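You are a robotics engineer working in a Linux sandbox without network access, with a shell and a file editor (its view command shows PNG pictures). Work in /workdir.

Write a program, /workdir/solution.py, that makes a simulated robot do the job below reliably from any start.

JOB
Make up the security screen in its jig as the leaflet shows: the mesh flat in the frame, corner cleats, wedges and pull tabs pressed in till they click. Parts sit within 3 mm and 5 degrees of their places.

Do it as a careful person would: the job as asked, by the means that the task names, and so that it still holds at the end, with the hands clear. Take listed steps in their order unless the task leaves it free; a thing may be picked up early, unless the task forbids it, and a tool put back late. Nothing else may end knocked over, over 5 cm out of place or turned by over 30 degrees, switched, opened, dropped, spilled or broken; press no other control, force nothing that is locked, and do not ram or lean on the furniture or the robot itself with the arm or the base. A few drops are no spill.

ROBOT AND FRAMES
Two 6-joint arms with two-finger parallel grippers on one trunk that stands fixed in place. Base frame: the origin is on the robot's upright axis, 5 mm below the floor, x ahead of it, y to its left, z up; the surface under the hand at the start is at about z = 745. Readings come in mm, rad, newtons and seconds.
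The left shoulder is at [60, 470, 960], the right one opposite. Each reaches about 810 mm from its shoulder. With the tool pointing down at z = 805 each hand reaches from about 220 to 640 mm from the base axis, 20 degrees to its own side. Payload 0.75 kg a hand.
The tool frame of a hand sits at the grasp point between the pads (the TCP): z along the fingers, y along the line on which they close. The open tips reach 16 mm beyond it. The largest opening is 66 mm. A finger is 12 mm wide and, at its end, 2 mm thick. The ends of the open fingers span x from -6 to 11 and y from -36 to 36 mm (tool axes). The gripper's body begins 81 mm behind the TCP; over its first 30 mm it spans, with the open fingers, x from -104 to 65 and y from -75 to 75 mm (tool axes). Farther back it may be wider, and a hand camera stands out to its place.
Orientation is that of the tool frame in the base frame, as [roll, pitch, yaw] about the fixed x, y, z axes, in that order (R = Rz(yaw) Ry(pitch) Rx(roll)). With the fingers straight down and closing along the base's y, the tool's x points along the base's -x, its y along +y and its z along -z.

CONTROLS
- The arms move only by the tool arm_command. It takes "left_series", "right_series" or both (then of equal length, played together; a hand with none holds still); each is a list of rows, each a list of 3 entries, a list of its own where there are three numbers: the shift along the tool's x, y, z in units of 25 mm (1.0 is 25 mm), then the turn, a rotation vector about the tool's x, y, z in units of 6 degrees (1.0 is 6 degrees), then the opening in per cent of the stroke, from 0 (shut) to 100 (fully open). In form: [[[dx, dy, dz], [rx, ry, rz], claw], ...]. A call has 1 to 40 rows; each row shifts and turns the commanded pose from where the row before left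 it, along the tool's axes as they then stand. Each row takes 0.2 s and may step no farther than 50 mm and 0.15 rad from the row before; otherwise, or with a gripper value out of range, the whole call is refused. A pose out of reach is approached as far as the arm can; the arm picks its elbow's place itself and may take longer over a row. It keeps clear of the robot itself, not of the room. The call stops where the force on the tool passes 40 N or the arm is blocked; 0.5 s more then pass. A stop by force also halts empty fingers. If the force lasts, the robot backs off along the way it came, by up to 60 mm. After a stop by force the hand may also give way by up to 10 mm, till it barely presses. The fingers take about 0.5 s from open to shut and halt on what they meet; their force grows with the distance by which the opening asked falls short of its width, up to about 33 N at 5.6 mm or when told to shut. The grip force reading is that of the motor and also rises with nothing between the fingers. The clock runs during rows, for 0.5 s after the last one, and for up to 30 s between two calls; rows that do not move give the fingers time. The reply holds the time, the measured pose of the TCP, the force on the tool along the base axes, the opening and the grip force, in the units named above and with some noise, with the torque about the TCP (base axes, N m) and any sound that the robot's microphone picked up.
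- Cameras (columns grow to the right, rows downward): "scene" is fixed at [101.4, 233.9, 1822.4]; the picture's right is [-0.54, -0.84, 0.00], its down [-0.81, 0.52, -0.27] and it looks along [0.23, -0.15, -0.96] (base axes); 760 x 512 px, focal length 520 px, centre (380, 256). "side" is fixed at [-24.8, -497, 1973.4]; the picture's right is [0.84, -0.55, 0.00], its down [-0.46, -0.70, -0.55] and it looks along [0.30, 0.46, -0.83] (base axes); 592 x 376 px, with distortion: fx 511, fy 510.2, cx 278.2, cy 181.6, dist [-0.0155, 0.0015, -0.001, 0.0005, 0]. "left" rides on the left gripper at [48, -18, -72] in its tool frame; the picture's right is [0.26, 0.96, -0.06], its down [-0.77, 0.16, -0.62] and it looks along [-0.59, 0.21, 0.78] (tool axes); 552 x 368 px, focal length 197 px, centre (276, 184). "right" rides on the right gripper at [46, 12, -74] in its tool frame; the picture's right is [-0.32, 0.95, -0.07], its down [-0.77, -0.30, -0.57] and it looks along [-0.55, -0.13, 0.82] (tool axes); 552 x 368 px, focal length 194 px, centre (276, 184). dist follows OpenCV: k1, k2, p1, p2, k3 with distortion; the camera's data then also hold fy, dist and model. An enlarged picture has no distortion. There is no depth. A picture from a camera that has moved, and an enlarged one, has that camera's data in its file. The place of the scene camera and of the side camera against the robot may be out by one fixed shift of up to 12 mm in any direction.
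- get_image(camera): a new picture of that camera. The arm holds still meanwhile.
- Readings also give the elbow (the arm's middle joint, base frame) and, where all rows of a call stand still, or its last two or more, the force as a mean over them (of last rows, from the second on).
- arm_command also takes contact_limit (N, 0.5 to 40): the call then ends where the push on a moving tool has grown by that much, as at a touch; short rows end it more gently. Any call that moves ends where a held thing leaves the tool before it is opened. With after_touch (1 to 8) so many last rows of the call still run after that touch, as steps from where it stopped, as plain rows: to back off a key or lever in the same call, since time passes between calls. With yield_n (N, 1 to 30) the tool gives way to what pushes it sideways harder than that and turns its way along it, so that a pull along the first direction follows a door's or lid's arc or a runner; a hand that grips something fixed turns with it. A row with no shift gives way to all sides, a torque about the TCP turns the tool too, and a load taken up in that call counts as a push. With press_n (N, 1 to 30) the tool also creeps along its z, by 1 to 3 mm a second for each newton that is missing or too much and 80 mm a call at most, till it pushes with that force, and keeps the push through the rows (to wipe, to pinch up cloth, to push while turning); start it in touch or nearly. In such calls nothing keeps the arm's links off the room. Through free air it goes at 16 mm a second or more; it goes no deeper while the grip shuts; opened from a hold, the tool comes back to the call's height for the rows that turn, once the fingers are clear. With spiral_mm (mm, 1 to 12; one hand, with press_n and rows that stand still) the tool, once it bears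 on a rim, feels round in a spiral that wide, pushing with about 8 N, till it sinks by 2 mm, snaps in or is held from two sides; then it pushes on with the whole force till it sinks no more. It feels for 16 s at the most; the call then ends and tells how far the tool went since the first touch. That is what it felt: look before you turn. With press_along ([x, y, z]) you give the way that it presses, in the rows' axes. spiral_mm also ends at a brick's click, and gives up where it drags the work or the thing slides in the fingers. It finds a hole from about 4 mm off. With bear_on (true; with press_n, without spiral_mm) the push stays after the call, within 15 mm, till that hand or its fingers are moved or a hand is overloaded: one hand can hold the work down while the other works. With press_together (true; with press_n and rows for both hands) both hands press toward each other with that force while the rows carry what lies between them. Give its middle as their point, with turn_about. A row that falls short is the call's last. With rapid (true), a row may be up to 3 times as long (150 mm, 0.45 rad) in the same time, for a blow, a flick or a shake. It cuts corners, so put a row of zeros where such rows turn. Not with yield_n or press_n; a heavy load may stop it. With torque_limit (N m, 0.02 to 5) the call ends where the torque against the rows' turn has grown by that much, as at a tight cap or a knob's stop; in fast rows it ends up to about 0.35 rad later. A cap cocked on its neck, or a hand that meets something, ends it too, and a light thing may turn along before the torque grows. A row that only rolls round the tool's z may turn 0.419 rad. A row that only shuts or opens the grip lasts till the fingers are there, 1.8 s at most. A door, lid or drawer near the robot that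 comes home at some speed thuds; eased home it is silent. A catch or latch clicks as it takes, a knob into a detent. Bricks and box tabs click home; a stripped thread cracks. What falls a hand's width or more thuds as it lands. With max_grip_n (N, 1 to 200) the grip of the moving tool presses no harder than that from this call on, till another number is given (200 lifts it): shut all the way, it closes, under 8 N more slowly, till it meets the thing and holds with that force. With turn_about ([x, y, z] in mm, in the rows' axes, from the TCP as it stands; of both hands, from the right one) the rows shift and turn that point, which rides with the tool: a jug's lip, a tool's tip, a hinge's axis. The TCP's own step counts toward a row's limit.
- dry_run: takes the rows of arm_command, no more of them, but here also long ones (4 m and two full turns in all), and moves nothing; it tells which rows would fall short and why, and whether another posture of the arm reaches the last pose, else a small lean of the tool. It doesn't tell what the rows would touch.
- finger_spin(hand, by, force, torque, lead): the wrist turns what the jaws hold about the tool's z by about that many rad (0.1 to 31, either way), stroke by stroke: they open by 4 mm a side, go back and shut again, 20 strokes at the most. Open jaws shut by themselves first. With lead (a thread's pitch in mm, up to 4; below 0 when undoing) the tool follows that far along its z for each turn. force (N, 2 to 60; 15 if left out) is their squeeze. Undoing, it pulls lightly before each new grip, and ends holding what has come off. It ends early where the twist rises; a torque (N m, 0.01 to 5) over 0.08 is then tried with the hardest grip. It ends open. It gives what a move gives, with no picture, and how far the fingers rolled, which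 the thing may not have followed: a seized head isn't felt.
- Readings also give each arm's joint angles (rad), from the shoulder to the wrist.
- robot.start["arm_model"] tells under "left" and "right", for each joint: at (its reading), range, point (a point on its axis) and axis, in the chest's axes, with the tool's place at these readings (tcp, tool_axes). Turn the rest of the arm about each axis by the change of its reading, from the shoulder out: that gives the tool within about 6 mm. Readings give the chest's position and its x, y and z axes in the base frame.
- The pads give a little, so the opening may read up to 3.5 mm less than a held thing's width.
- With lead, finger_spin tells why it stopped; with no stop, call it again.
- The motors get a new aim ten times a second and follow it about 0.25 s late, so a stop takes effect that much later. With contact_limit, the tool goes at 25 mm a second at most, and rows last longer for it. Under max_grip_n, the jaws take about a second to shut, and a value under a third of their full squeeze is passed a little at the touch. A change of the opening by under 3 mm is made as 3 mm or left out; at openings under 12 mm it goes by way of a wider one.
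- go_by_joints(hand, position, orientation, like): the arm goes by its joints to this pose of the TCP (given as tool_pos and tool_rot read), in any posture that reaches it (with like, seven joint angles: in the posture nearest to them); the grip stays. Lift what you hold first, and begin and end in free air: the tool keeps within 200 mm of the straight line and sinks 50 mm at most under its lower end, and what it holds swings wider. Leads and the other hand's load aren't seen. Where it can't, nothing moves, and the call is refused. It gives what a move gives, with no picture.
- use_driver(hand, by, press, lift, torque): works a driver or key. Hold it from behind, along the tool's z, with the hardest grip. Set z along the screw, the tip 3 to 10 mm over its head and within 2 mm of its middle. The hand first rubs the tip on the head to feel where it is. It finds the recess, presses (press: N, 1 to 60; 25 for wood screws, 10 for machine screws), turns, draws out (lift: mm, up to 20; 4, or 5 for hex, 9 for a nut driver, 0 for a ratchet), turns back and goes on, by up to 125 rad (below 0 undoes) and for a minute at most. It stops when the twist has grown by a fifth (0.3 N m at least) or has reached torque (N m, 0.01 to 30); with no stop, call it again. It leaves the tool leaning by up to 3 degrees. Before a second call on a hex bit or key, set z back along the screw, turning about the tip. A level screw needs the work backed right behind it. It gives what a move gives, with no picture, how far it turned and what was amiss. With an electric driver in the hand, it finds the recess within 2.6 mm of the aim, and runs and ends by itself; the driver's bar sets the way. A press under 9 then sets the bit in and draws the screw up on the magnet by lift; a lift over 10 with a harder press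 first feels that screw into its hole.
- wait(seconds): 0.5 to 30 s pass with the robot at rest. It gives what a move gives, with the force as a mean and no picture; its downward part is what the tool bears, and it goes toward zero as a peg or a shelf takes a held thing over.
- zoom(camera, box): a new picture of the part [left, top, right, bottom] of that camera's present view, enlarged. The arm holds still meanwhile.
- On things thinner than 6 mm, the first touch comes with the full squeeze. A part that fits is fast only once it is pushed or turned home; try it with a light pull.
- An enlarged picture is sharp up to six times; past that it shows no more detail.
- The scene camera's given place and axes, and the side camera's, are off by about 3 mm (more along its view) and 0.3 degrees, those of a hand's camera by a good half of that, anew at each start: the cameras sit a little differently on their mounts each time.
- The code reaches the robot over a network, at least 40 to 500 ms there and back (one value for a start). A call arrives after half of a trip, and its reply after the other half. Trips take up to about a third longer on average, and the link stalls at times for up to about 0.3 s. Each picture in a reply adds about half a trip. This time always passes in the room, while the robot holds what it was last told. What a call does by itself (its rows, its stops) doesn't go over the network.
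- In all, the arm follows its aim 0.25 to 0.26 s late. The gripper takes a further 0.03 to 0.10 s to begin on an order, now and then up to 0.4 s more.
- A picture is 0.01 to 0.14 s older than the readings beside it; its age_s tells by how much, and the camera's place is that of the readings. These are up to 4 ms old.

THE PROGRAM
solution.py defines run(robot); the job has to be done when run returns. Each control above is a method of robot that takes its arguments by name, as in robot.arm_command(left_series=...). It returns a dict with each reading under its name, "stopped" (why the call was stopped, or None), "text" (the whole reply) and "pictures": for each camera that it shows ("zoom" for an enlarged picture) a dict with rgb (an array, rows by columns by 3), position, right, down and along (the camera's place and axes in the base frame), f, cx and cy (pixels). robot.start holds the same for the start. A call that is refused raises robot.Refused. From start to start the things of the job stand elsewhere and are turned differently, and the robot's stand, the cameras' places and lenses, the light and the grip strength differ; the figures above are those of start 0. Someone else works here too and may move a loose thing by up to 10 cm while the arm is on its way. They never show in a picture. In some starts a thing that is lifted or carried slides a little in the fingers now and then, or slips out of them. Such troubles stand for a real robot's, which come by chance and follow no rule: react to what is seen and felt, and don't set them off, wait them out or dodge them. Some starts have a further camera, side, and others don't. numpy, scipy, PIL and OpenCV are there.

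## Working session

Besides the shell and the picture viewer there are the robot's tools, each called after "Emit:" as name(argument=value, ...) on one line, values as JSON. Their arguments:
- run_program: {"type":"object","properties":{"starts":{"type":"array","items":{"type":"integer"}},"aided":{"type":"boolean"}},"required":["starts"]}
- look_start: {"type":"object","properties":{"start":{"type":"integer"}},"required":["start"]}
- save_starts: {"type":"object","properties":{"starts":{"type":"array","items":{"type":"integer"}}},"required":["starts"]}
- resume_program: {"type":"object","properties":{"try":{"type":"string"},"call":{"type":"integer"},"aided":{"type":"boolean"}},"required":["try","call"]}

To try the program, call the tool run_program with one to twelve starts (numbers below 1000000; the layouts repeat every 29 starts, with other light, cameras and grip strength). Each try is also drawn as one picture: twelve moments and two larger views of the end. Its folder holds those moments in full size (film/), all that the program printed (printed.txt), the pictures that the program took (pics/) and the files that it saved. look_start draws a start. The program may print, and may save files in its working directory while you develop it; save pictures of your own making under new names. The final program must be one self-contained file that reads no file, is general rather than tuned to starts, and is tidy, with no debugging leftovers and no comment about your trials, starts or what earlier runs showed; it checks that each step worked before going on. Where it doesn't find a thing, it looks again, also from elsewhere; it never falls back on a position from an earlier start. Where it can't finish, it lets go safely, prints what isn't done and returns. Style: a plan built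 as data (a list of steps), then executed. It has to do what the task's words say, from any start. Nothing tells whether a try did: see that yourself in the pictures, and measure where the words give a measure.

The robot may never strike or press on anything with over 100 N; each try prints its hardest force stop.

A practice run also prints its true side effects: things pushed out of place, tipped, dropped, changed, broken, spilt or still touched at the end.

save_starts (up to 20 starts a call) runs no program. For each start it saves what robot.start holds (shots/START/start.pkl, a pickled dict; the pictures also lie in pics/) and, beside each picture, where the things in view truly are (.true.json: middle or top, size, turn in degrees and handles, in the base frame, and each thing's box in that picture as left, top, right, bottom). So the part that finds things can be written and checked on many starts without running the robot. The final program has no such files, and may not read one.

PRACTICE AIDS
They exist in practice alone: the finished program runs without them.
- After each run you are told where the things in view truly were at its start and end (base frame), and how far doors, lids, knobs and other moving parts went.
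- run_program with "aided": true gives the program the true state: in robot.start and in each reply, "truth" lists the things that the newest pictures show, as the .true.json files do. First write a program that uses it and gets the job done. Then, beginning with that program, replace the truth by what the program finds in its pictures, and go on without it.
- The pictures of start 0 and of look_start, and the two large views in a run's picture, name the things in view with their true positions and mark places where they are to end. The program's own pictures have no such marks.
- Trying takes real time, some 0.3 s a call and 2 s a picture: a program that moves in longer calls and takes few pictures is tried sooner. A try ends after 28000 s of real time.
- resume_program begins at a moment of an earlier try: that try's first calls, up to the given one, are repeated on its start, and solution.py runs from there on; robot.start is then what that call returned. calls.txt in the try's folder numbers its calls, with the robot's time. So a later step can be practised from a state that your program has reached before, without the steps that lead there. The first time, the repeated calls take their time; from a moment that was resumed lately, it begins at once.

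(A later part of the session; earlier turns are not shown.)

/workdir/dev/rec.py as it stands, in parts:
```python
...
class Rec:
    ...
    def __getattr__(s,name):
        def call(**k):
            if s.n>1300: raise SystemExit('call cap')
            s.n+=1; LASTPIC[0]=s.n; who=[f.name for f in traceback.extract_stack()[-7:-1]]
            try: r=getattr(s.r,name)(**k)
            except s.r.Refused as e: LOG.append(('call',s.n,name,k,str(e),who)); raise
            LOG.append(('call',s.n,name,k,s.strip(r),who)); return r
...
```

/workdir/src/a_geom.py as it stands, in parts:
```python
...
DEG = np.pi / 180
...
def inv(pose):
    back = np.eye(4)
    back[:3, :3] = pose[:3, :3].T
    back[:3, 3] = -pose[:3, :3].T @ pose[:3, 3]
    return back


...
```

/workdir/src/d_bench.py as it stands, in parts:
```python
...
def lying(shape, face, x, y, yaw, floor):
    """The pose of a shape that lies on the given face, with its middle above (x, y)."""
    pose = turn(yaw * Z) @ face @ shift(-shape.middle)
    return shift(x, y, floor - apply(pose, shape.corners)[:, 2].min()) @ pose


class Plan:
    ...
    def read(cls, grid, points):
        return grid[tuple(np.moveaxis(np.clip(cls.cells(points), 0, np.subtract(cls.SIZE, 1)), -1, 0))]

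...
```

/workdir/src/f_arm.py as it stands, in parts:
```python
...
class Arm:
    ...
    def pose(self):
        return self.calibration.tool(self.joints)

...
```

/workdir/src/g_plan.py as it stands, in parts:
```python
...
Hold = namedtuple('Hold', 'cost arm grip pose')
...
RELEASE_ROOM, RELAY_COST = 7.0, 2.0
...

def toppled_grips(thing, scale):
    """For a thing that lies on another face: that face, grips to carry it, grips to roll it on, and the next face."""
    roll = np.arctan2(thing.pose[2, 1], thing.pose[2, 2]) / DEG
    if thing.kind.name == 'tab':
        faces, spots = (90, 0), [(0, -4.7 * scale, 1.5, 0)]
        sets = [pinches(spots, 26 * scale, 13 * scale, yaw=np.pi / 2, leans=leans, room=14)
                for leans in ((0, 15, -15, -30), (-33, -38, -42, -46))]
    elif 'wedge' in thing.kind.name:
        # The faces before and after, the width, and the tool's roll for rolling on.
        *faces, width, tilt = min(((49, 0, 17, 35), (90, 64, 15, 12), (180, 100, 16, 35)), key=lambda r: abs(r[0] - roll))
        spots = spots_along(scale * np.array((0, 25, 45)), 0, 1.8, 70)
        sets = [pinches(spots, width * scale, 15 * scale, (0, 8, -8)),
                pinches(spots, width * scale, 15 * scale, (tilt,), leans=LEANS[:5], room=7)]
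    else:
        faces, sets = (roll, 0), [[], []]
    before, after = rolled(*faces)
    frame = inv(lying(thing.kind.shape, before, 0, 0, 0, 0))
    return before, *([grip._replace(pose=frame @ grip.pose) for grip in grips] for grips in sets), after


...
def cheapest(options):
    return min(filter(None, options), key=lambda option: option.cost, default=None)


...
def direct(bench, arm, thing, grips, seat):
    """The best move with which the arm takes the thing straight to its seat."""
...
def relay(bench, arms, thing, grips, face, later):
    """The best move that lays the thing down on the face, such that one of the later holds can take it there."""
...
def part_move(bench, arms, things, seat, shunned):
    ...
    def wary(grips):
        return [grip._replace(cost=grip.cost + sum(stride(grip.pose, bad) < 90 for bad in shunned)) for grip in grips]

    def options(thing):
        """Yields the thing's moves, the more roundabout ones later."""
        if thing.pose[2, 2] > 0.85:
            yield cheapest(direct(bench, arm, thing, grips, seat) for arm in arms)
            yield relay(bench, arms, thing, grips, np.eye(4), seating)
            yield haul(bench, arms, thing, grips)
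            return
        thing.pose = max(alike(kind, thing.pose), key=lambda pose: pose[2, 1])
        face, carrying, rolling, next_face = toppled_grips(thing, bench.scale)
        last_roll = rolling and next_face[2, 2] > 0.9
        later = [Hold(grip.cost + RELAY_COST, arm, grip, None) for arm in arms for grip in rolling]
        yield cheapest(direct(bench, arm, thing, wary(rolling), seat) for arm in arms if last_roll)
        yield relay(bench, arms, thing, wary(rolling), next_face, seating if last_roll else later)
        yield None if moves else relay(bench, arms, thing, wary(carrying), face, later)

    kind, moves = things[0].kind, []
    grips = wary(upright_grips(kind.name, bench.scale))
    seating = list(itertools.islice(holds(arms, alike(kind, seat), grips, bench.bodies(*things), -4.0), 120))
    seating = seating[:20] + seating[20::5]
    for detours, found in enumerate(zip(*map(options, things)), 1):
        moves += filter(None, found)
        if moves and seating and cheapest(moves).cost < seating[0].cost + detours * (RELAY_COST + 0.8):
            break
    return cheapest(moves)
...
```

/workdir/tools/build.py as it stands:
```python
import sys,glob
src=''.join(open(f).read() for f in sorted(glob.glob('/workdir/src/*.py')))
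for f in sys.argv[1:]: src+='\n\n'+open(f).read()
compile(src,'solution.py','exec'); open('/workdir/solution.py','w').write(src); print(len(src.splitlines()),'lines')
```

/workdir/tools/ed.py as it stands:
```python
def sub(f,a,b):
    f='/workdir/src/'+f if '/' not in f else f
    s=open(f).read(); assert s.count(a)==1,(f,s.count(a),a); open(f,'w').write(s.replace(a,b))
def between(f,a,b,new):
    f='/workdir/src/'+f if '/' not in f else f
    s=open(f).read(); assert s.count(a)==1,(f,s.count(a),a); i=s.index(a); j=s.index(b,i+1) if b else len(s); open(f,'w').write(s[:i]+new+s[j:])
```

```bash
cd /workdir && cat src/d_bench.py; for k in runs/018_*; do echo $k $(tail -1 $k/calls.txt | cut -c1-60); done
```

```text
# ---------------------------------------------------------------- what lies on the bench

# faces: the ways a part can lie, the usual ones first; tint: the weights of log colour that make it stand out.
Kind = namedtuple('Kind', 'name shape outline count symmetric tint faces rare_faces')
YELLOWISH, GREENISH, LIGHT, DIM = (1.0, 0.3, -0.9), (-1.3, 1.4, -0.25), (0.3, 0.3, 0.3), (-0.35, -0.2, -0.05)
TABLE_HEIGHT = 742.0
HALF_TURN = turn(np.pi * Z)


def rolled(*angles):
    return [turn(angle * DEG * X) for angle in angles]


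def trapezium(length, width, mitre=0.0):
    x, y = length / 2, width / 2
    return np.array([(-x, -y), (x, -y), (x - mitre, y), (mitre - x, y), (-x, -y)])


def part_kinds(scale):
    """The kinds of loose things, the large ones first."""
    angle = np.array([(-24, -24), (24, -24), (24, -9), (-9, -9), (-9, 24), (-24, 24), (-24, -24)])
    flat, toppled, anyhow = (rolled(0), []), (rolled(0), rolled(180, 90)), (rolled(0, 49, 90, 180), [])
    rows = (('board', board_solids(), trapezium(140, 156), 1, True, YELLOWISH, *flat),
            ('mesh', mesh_solids(), trapezium(178, 118), 1, True, DIM, *flat),
            ('long bar', bar_solids(FRAME_LONG, False), trapezium(239, 36, 36), 2, False, GREENISH, *toppled),
            ('short bar', bar_solids(FRAME_SHORT, True), trapezium(179, 36, 36), 2, False, GREENISH, *toppled),
            ('long wedge', wedge_solids(103.5, 92), trapezium(207, 16), 2, True, DIM, *anyhow),
            ('short wedge', wedge_solids(57, 56.4), trapezium(114, 16), 2, True, DIM, *anyhow),
            ('cleat', cleat_solids(), angle, 4, False, LIGHT, *toppled),
            ('tab', tab_solids(), trapezium(28, 28), 2, True, DIM, rolled(90, 0), []))
    return {name: Kind(name, Shape(solids, scale), outline * scale, *rest) for name, solids, outline, *rest in rows}


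class Thing:
    """A loose thing, with the covariance of its pose about its middle."""

    def __init__(self, kind, pose, doubt):
        self.kind, self.pose, self.doubt = kind, pose, doubt
        self.clicked = self.seated = False

    @property
    def body(self):
        return Body(self.kind.shape, self.pose)

    @property
    def middle(self):
        return apply(self.pose, self.kind.shape.middle)


def corners_of(body):
    return apply(body.pose, body.shape.corners)


def lying(shape, face, x, y, yaw, floor):
    """The pose of a shape that lies on the given face, with its middle above (x, y)."""
    pose = turn(yaw * Z) @ face @ shift(-shape.middle)
    return shift(x, y, floor - apply(pose, shape.corners)[:, 2].min()) @ pose


class Plan:
    """A picture as seen from straight above, for finding outlines."""
    STEP, CORNER, SIZE = 2.5, np.array([100.0, -800.0]), (340, 640)
    PLACES = np.moveaxis(np.indices(SIZE), 0, -1) * STEP + CORNER

    def __init__(self, view):
        self.view, self.height = view, TABLE_HEIGHT + 10
        pixels = view.project(np.dstack([self.PLACES, np.full(self.SIZE, self.height)]))[0]
        shown, outward = view.shows(pixels), (np.abs(self.PLACES - (450, 0)) / (150, 500)).max(2)
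        self.tones = cv2.GaussianBlur(np.log(sample(view.rgb, pixels) + 20), (0, 0), 0.9)
        self.tones -= np.median(self.tones[shown & (outward < max(1, np.percentile(outward[shown], 10)))], axis=0)
        reach = np.min([np.linalg.norm(self.PLACES - point[:2], axis=2) for point in SHOULDERS.values()], 0)
        self.free = shown & (reach < 780) & (self.PLACES[..., 0] > 195) & (np.abs(self.PLACES[..., 1] - 30) < 660)
        self.ground = np.full(self.SIZE, -0.08, np.float32)

    @classmethod
    def cells(cls, points):
        return np.round((points[..., :2] - cls.CORNER) / cls.STEP).astype(np.int32)

    @classmethod
    def area(cls, points):
        """The cells within the hull of the points."""
        mask = np.zeros(cls.SIZE, np.uint8)
        return cv2.fillConvexPoly(mask, cv2.convexHull(cls.cells(points)[:, ::-1]), 1).astype(bool)

    @classmethod
    def read(cls, grid, points):
        return grid[tuple(np.moveaxis(np.clip(cls.cells(points), 0, np.subtract(cls.SIZE, 1)), -1, 0))]

    def lifted(self, place, height):
        """Where a thing that shows at this place of the plan really is, if it is that high."""
        eye = self.view.pose[:3, 3]
        return eye[:2] + (place - eye[:2]) * (eye[2] - height) / (eye[2] - self.height)

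    def shows_at(self, thing, place, yaw):
        """Whether an outline lies where the thing is known to be."""
        ways = 4 if thing.kind.name in ('tab', 'board') else 1 + thing.kind.symmetric
        swing = abs(wrap(ways * (heading(thing.pose) - yaw))) / ways * thing.kind.shape.radius
        gap = np.linalg.norm(self.lifted(place, thing.middle[2]) - thing.middle[:2])
        return max(gap, swing) < (15 if thing.kind.name in ('mesh', 'board') else 6)

    def cover(self, body):
        """Rules out what the body hides."""
        eye, corners = self.view.pose[:3, 3], corners_of(body)
        stretch = (eye[2] - self.height) / np.maximum(eye[2] - corners[:, 2:], 20)
        self.free &= ~self.area(eye + (corners - eye) * stretch)

    def note(self, thing):
        """Takes in a thing that has been found.  Wedges lie on the board, which is a lighter ground than the table."""
        if thing.kind.name == 'board':
            self.ground[self.area(corners_of(thing.body))] = -0.4
        else:
            self.cover(thing.body)

    def outlines(self, corners, tint, count, yaws, where=True):
        """The best (score, place, yaw) at which a line through the corners shows, with the tint to its left."""
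        slope = np.array(np.gradient(np.maximum(self.tones @ np.float32(tint), self.ground)))
        slope /= np.sqrt((slope ** 2).sum(0) + 0.02 ** 2)
        radius = np.linalg.norm(corners, axis=1).max()
        rim = int(radius / self.STEP) + 3
        slope = np.pad(slope, ((0, 0), (rim, rim), (rim, rim)))
        best, angles = np.zeros(self.SIZE, np.float32), np.zeros(self.SIZE)
        for yaw in np.arange(*yaws, 3.5 / radius):
            turned, sides = np.asarray(corners) @ turn(yaw * Z)[:2, :2].T, []
            for a, b in zip(turned, turned[1:]):
                inward = np.float32(unit(b - a)[::-1] * (-1, 1))
                field = inward[0] * slope[0] + inward[1] * slope[1]
                points = np.linspace(a, b, 4 + int(np.linalg.norm(b - a) / 22))[1:-1] - inward
                cells = np.round(points / self.STEP).astype(int) + rim
                sides.append(sum(field[i:i + self.SIZE[0], j:j + self.SIZE[1]] for i, j in cells) / len(cells))
            score = 0.6 * sum(sides) / len(sides) + 0.4 * np.minimum.reduce(sides)
            angles[score > best] = yaw
            best = np.maximum(best, score)
        best, found = best * self.free * where, []
        for _ in range(count):
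            cell = np.unravel_index(best.argmax(), self.SIZE)
            found.append((best[cell], self.PLACES[cell], angles[cell]))
            best[np.linalg.norm(self.PLACES - self.PLACES[cell], axis=2) < 15] = 0
        return found


class Bench:
    """The jig and the things around it, as the scene camera shows them."""

    def __init__(self, robot):
        self.robot = robot
        self.things, self.lost, self.vain_searches = [], [], Counter()
        self.fixtures = {f'trunk {k}': Body(Shape([solid]), np.eye(4)) for k, solid in enumerate(trunk_solids())}
        self.overview = self.scale = self.kinds = self.footprints = None

    @property
    def jig(self):
        return self.fixtures['jig'].pose

    def bodies(self, *but):
        return [*self.fixtures.values(), *(thing.body for thing in self.things if thing not in but)]

    def of_kind(self, name):
        return [thing for thing in self.things if thing.kind.name == name]

    def loose(self, name):
        return [thing for thing in self.of_kind(name) if not thing.seated]

    def on_jig(self, point):
        return (np.abs(apply(inv(self.jig), point)) < self.fixtures['jig'].shape.high)[:2].all()

    def lose(self, thing):
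        self.things.remove(thing)
        self.lost.append(thing)

    def prepared(self, view, kind, point):
        return view.woven(point) if kind.name == 'mesh' else view

    def look(self):
        self.overview = View(self.robot.get_image(camera='scene')['pictures']['scene'])
        return Plan(self.overview)

    def close_up(self, point, radius):
        view = self.overview
        pixel, depth = view.project(point)
        half = view.size * np.clip(view.focal * (radius + 15) / depth / view.size[1], 1 / 12, 1 / 2)
        pixel = np.clip(pixel, half, view.size - half)
        box = np.clip(np.r_[pixel - half, pixel + half], 0, np.tile(view.size, 2))
        return View(self.robot.zoom(camera='scene', box=box.tolist())['pictures']['zoom'])

    def find_jig(self):
        """Finds the jig, whose apparent size gives the size of all parts, and the leaflet behind it."""
        plan, trials = self.look(), []
        for scale in (0.94, 0.98, 1.02, 1.06):
            trials.append((*plan.outlines(trapezium(280, 220) * scale, YELLOWISH, 1, (0, np.pi))[0], scale))
        _, place, yaw, scale = max(trials, key=lambda trial: trial[0])
        pose = shift(*place, TABLE_HEIGHT + PLATE * scale) @ turn((yaw - np.pi) * Z)
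        view = self.close_up(pose[:3, 3], 185)
        eye = view.pose[:3, 3]
        for size in (5.0, 1.0):
            ray = np.r_[unit(pose[:3, 3] - eye), 0, 0, 0] * 5 * size
            doubt = doubt_of(size, (0.02, 0.02, 0.3 * size)) + np.outer(ray, ray)
            found = match([(view, [])], [Body(Shape(jig_solids(), scale), pose)], pose[:3, 3], doubt)
            pose = found.motion @ pose
            ratio = (eye[2] - TABLE_HEIGHT) / (eye[2] - pose[2, 3] + PLATE * scale)
            pose[:3, 3], scale = eye + ratio * (pose[:3, 3] - eye), scale * ratio
        if found.share < 0.35:
            raise Trouble('the jig is not to be seen')
        self.scale, self.kinds = scale, part_kinds(scale)
        self.fixtures['jig'] = Body(Shape(jig_solids(), scale), pose)

        behind = (plan.PLACES - pose[:2, 3]) @ pose[:2, :2]
        where = (np.abs(behind[..., 0]) < 250) & (behind[..., 1] > 110) & (behind[..., 1] < 330)
        lower_edge = [(x, 0) for x in (-215, -100, 0, 100, 215)]
        score, place, yaw = plan.outlines(lower_edge, LIGHT, 1, (-120 * DEG, -60 * DEG), where)[0]
        if score > 0.2:
            self.fixtures['leaflet'] = Body(Shape(leaflet_solids()), shift(*place, TABLE_HEIGHT) @ turn(yaw * Z))

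    def floor_under(self, points, *but):
        """The height of the known surface under each point."""
        eye = np.r_[np.mean(points, 0)[:2], 1e5]
        rays, heights = np.c_[points[:, :2], np.full(len(points), TABLE_HEIGHT)] - eye, np.full(len(points), TABLE_HEIGHT)
        for shape, pose in self.bodies(*but):
            hit, length = shape.cast(apply(inv(pose), eye), rays @ pose[:3, :3])[:2]
            heights[hit] = np.maximum(heights[hit], eye[2] + length * rays[hit, 2])
        return heights

    def free_places(self, thing, face):
        """Poses in which the thing could lie firmly on the table or on the work, and how awkward they are."""
        shape, jig = thing.kind.shape, self.fixtures['jig']
        worktop, work, heights = Plan.area(self.footprints), Plan.area(corners_of(jig)), np.full(Plan.SIZE, TABLE_HEIGHT)
        heights[work] = self.floor_under(Plan.PLACES[work], thing)
        for body in self.bodies(thing, *(other for other in self.things if other.seated)):
            if body is not jig:
                heights[Plan.area(corners_of(body))] = np.inf
        points = shape.points[np.argsort(shape.rank)[:60]]
        spread = apply(lying(shape, face, 0, 0, 0, 0), points)[:, :2]
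        ends = np.c_[spread > 0.4 * spread.max(0), spread < 0.4 * spread.min(0)]
        found = []
        for level in (0, PLATE, PLATE + STOP_HEIGHT, PLATE + BAR_HEIGHT):
            floor = TABLE_HEIGHT + level * self.scale
            room = cv2.distanceTransform(np.uint8(heights < floor + 1), cv2.DIST_L2, 3) * Plan.STEP * worktop
            middles = Plan.PLACES[::6, ::6][((room > 10) & (work | (level == 0)))[::6, ::6]]
            poses = np.array([lying(shape, face, 0, 0, yaw * DEG, floor) for yaw in range(0, 360, 10)])
            poses = (np.array([shift(x, y, 0) for x, y in middles]).reshape(-1, 1, 4, 4) @ poses).reshape(-1, 4, 4)
            outline = points @ poses[:, :2, :3].transpose(0, 2, 1) + poses[:, None, :2, 3]
            least, borne = Plan.read(room, outline).min(1), Plan.read(heights, outline) > floor - 1
            costs = (np.linalg.norm(poses[:, :2, 3] - self.jig[:2, 3], axis=1) / 1500 + 0.5 * (level > 0)
                     + 2 * np.maximum(1 - least / 40, 0) ** 2 + 0.8 * (1 - borne.mean(1)))
            firm = (least > 8) & (borne @ ends).all(1)
            found.append((poses[firm], costs[firm]))
        return (np.concatenate(column) for column in zip(*found))

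    def support(self, kind, face, place, yaw):
        """The height of what a thing at this place would lie on, and whether it would lie level."""
        shape = kind.shape
        if kind.name == 'board':
            return TABLE_HEIGHT, True
        if kind.name == 'mesh' and 'rest' not in self.fixtures:
            return TABLE_HEIGHT + REST_HEIGHT, True
        floors = self.floor_under(apply(lying(shape, face, *place, yaw, 0), shape.points[shape.rank < 0.1]))
        low, floor = np.percentile(floors, (20, 75))
        for board in self.of_kind('board'):
            parallel = abs(wrap(4 * (yaw - heading(board.pose)))) < 4 * 8 * DEG
            on_it = np.abs(apply(inv(board.pose), np.r_[place, 0])[:2]).max() < 80 * self.scale
            if 'wedge' in kind.name and parallel and on_it and face[2, 2] > 0.99:
                return TABLE_HEIGHT + BOARD_FLOOR * self.scale, True
        return floor, floor - low < 1

    def examine(self, plan, kind, place, yaw, faces):
        """Takes a closer look at an outline; gives the share of edges that fit, and the thing."""
        shape, trials, view = kind.shape, [], None
        for face in faces:
            floor, level = self.support(kind, face, place, yaw)
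            lean = 1.0 if level else 4.0
            x, y = plan.lifted(place, floor + 0.7 * np.ptp(apply(face, shape.corners)[:, 2]))
            if not view:
                view = self.close_up([x, y, floor], shape.radius) if plan.view is self.overview else plan.view
                view = self.prepared(view, kind, [x, y, floor])
            ways = 4 if shape.radius < 45 or kind.name == 'board' else 2
            for way in range(ways // 2 if kind.symmetric and abs(face[2, 2]) > 0.99 else ways):
                pose = lying(shape, face, x, y, yaw + way * 2 * np.pi / ways, floor)
                axes = turn(heading(pose) * Z)
                roll = 4.0 if kind.name == 'tab' else 0.5 * lean ** 2
                slack = 9.0 if kind.name in ('mesh', 'board') else 4.0
                doubt = doubt_of((slack, slack, 0.2 * lean ** 2), (roll, 0.1 * lean ** 2, 220 / shape.radius), axes)
                found = match([(view, self.bodies())], [Body(shape, pose)], apply(pose, shape.middle), doubt)
                left = doubt_of((1.5 * lean, 1.5 * lean, lean), (2 * roll + 2, lean, 50 / shape.radius), axes)
                usual = 0.15 * found.count * (face is kind.faces[0])
                trials.append((found.score + usual, found.share, Thing(kind, found.motion @ pose, left)))
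            if level and floor > TABLE_HEIGHT + 1 and trials[0][1] > 0.6:
                break
        return max(trials, key=lambda trial: trial[0])[1:]

    def find(self, plan, kind, before):
        """Adds the things of this kind that the plan shows; those known from before need no closer look."""
        doubtful = []
        for thing in self.of_kind(kind.name):
            plan.note(thing)
        wanted = kind.count - len(self.of_kind(kind.name))
        yaws = (0, np.pi * (2 - kind.symmetric))
        for score, place, yaw in plan.outlines(kind.outline, kind.tint, 14, yaws) if wanted else []:
            if not wanted or score < 0.4 or not plan.read(plan.free, place):
                continue
            same = [thing for thing in before if thing.kind is kind and plan.shows_at(thing, place, yaw)]
            share, thing = (1, same[0]) if same else self.examine(plan, kind, place, yaw, kind.faces)
            if share < 0.45 and score > 0.7 and kind.rare_faces:
                share, thing = self.examine(plan, kind, place, yaw, kind.faces + kind.rare_faces)
            misled = sum(other.kind is kind and np.linalg.norm(other.middle - thing.middle) < 10 for other in self.lost)
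            merit = score + 2 * share - 0.2 * misled
            if merit > 1.1 if kind.name == 'board' else merit > 2.0 and score > 0.7 and not misled:
                self.things.append(thing)
                wanted -= 1
                plan.note(thing)
            elif merit > 1.8 - 0.15 * self.vain_searches[kind.name]:
                doubtful.append((merit, place, thing))
        for _, place, thing in sorted(doubtful, key=lambda row: -row[0]):
            if wanted and plan.read(plan.free, place):
                self.things.append(thing)
                plan.note(thing)
                wanted -= 1

    def mesh_on_frame(self, margin=0.0):
        """The pose of the mesh against the frame, taken to lie half sunk into its recess; None if it isn't there."""
        shape, pose = self.kinds['mesh'].shape, self.jig @ shift((BAR_LEDGE + BAR_HEIGHT) / 2 * self.scale * Z)
        view = self.close_up(pose[:3, 3], shape.radius + margin)
        pose, share = match_weave(view, Body(shape, pose))
        frame = [thing.body for thing in self.things if thing.seated]
        if share < 0.55 or not frame:
            return None
        sights = [(view, [Body(shape, pose), self.fixtures['jig']])]
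        return inv(match(sights, frame, self.jig[:3, 3], doubt_of((1.5, 1.5, 0.01), (0.01, 0.01, 0.5))).motion) @ pose

    def survey(self):
        """Finds all loose things anew, but for those on the jig, which the hands have seen better."""
        plan, before = self.look(), self.things
        self.things = [thing for thing in before if self.on_jig(thing.middle)]
        if 'leaflet' in self.fixtures:
            plan.cover(self.fixtures['leaflet'])
        if self.lost and self.lost[-1].kind.name == 'mesh' and not self.of_kind('mesh'):
            pose = self.mesh_on_frame()
            self.things += [Thing(self.kinds['mesh'], pose, doubt_of(2, 1))] * (pose is not None)
        for kind in self.kinds.values():
            self.find(plan, kind, before)
        for board in set(self.of_kind('board')) - set(before):
            self.things.remove(board)
            self.things.append(self.examine(plan, board.kind, board.middle[:2], heading(board.pose), rolled(0))[1])
        for mesh in self.of_kind('mesh'):
            under = shift(*mesh.middle[:2], TABLE_HEIGHT) @ turn(heading(mesh.pose) * Z)
            self.fixtures.setdefault('rest', Body(Shape(rest_solids()), under))
        if self.footprints is None:
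            self.footprints = np.vstack([corners_of(self.fixtures['jig']), *(corners_of(t.body) for t in self.things)])


runs/018_start0 615 1187.2 s arm_command
runs/018_start11 880 1481.0 s arm_command
runs/018_start12 598 1240.3 s arm_command
runs/018_start14 550 1001.8 s get_image
runs/018_start4 812 1647.9 s arm_command
runs/018_start5 668 1266.4 s get_image
runs/018_start7 252 487.3 s arm_command
runs/018_start9 573 1148.2 s arm_command
```

```bash
cd /workdir && sed -i 's/s.n>1300/s.n>2200/' dev/rec.py && python3 - <<'E'
exec(open('tools/ed.py').read())
sub('g_plan.py','''def toppled_grips(thing, scale):
    """For a thing that lies on another face: that face, grips to carry it, grips to roll it on, and the next face."""
    roll = np.arctan2(thing.pose[2, 1], thing.pose[2, 2]) / DEG
    if thing.kind.name == 'tab':''','''def toppled_grips(kind, pose, scale):
    """For a part that lies on another face: that face, grips to carry it, grips to roll it on, and how far to."""
    roll = np.arctan2(pose[2, 1], pose[2, 2]) / DEG
    if kind.name == 'tab':''')
sub('g_plan.py',"    elif 'wedge' in thing.kind.name:\n","    elif 'wedge' in kind.name:\n")
sub('g_plan.py',"frame = inv(lying(thing.kind.shape, before, 0, 0, 0, 0))","frame = inv(lying(kind.shape, before, 0, 0, 0, 0))")
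between('g_plan.py',"        face, carrying, rolling, next_face = toppled_grips(thing, bench.scale)","    kind, moves = things[0].kind, []",'''        face, carrying, rolling, next_face = toppled_grips(kind, thing.pose, bench.scale)
        last_roll = rolling and next_face[2, 2] > 0.9
        yield cheapest(direct(bench, arm, thing, wary(rolling), seat) for arm in arms if last_roll)
        yield relay(bench, arms, thing, wary(rolling), next_face, seating if last_roll else rolling_on(next_face))
        yield None if moves else relay(bench, arms, thing, wary(carrying), face, rolling_on(face))

    def rolling_on(pose):
        """The holds that roll a thing on after it has been let go in this pose and has sunk onto a face."""
        face, _, rolling, _ = toppled_grips(kind, pose, bench.scale)
        return [Hold(grip.cost + RELAY_COST, arm, grip._replace(pose=inv(pose) @ face @ grip.pose), None)
                for arm in arms for grip in rolling]

''')
E
python3 dev/t_plan.py 8 12
```

```text
8 LB:l3 LB:l SB:l SB:l^r C:l C:l_r C:l C:l M:r[ 81. -21.]78.0y+1 s0 LW:r_l LW:r SW:r SW:r_l6 T:l T:r^r 28s
12 LB:l LB:l SB:l SB:l^r C:l C:r C:l C:l M:r[ 80. -20.]77.0y+1 s0 LW:r LW:r7 SW:r SW:r_l T:l T:r_r 12s
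```

```bash
cd /workdir && python3 tools/build.py dev/dbg.py dev/rec.py && wc -l solution.py && df -h /workdir | tail -1 && du -sh runs
```

```text
2095 lines
2095 solution.py
/dev/vda        252G  4.6G   77G   6% /
2.9G	runs
```

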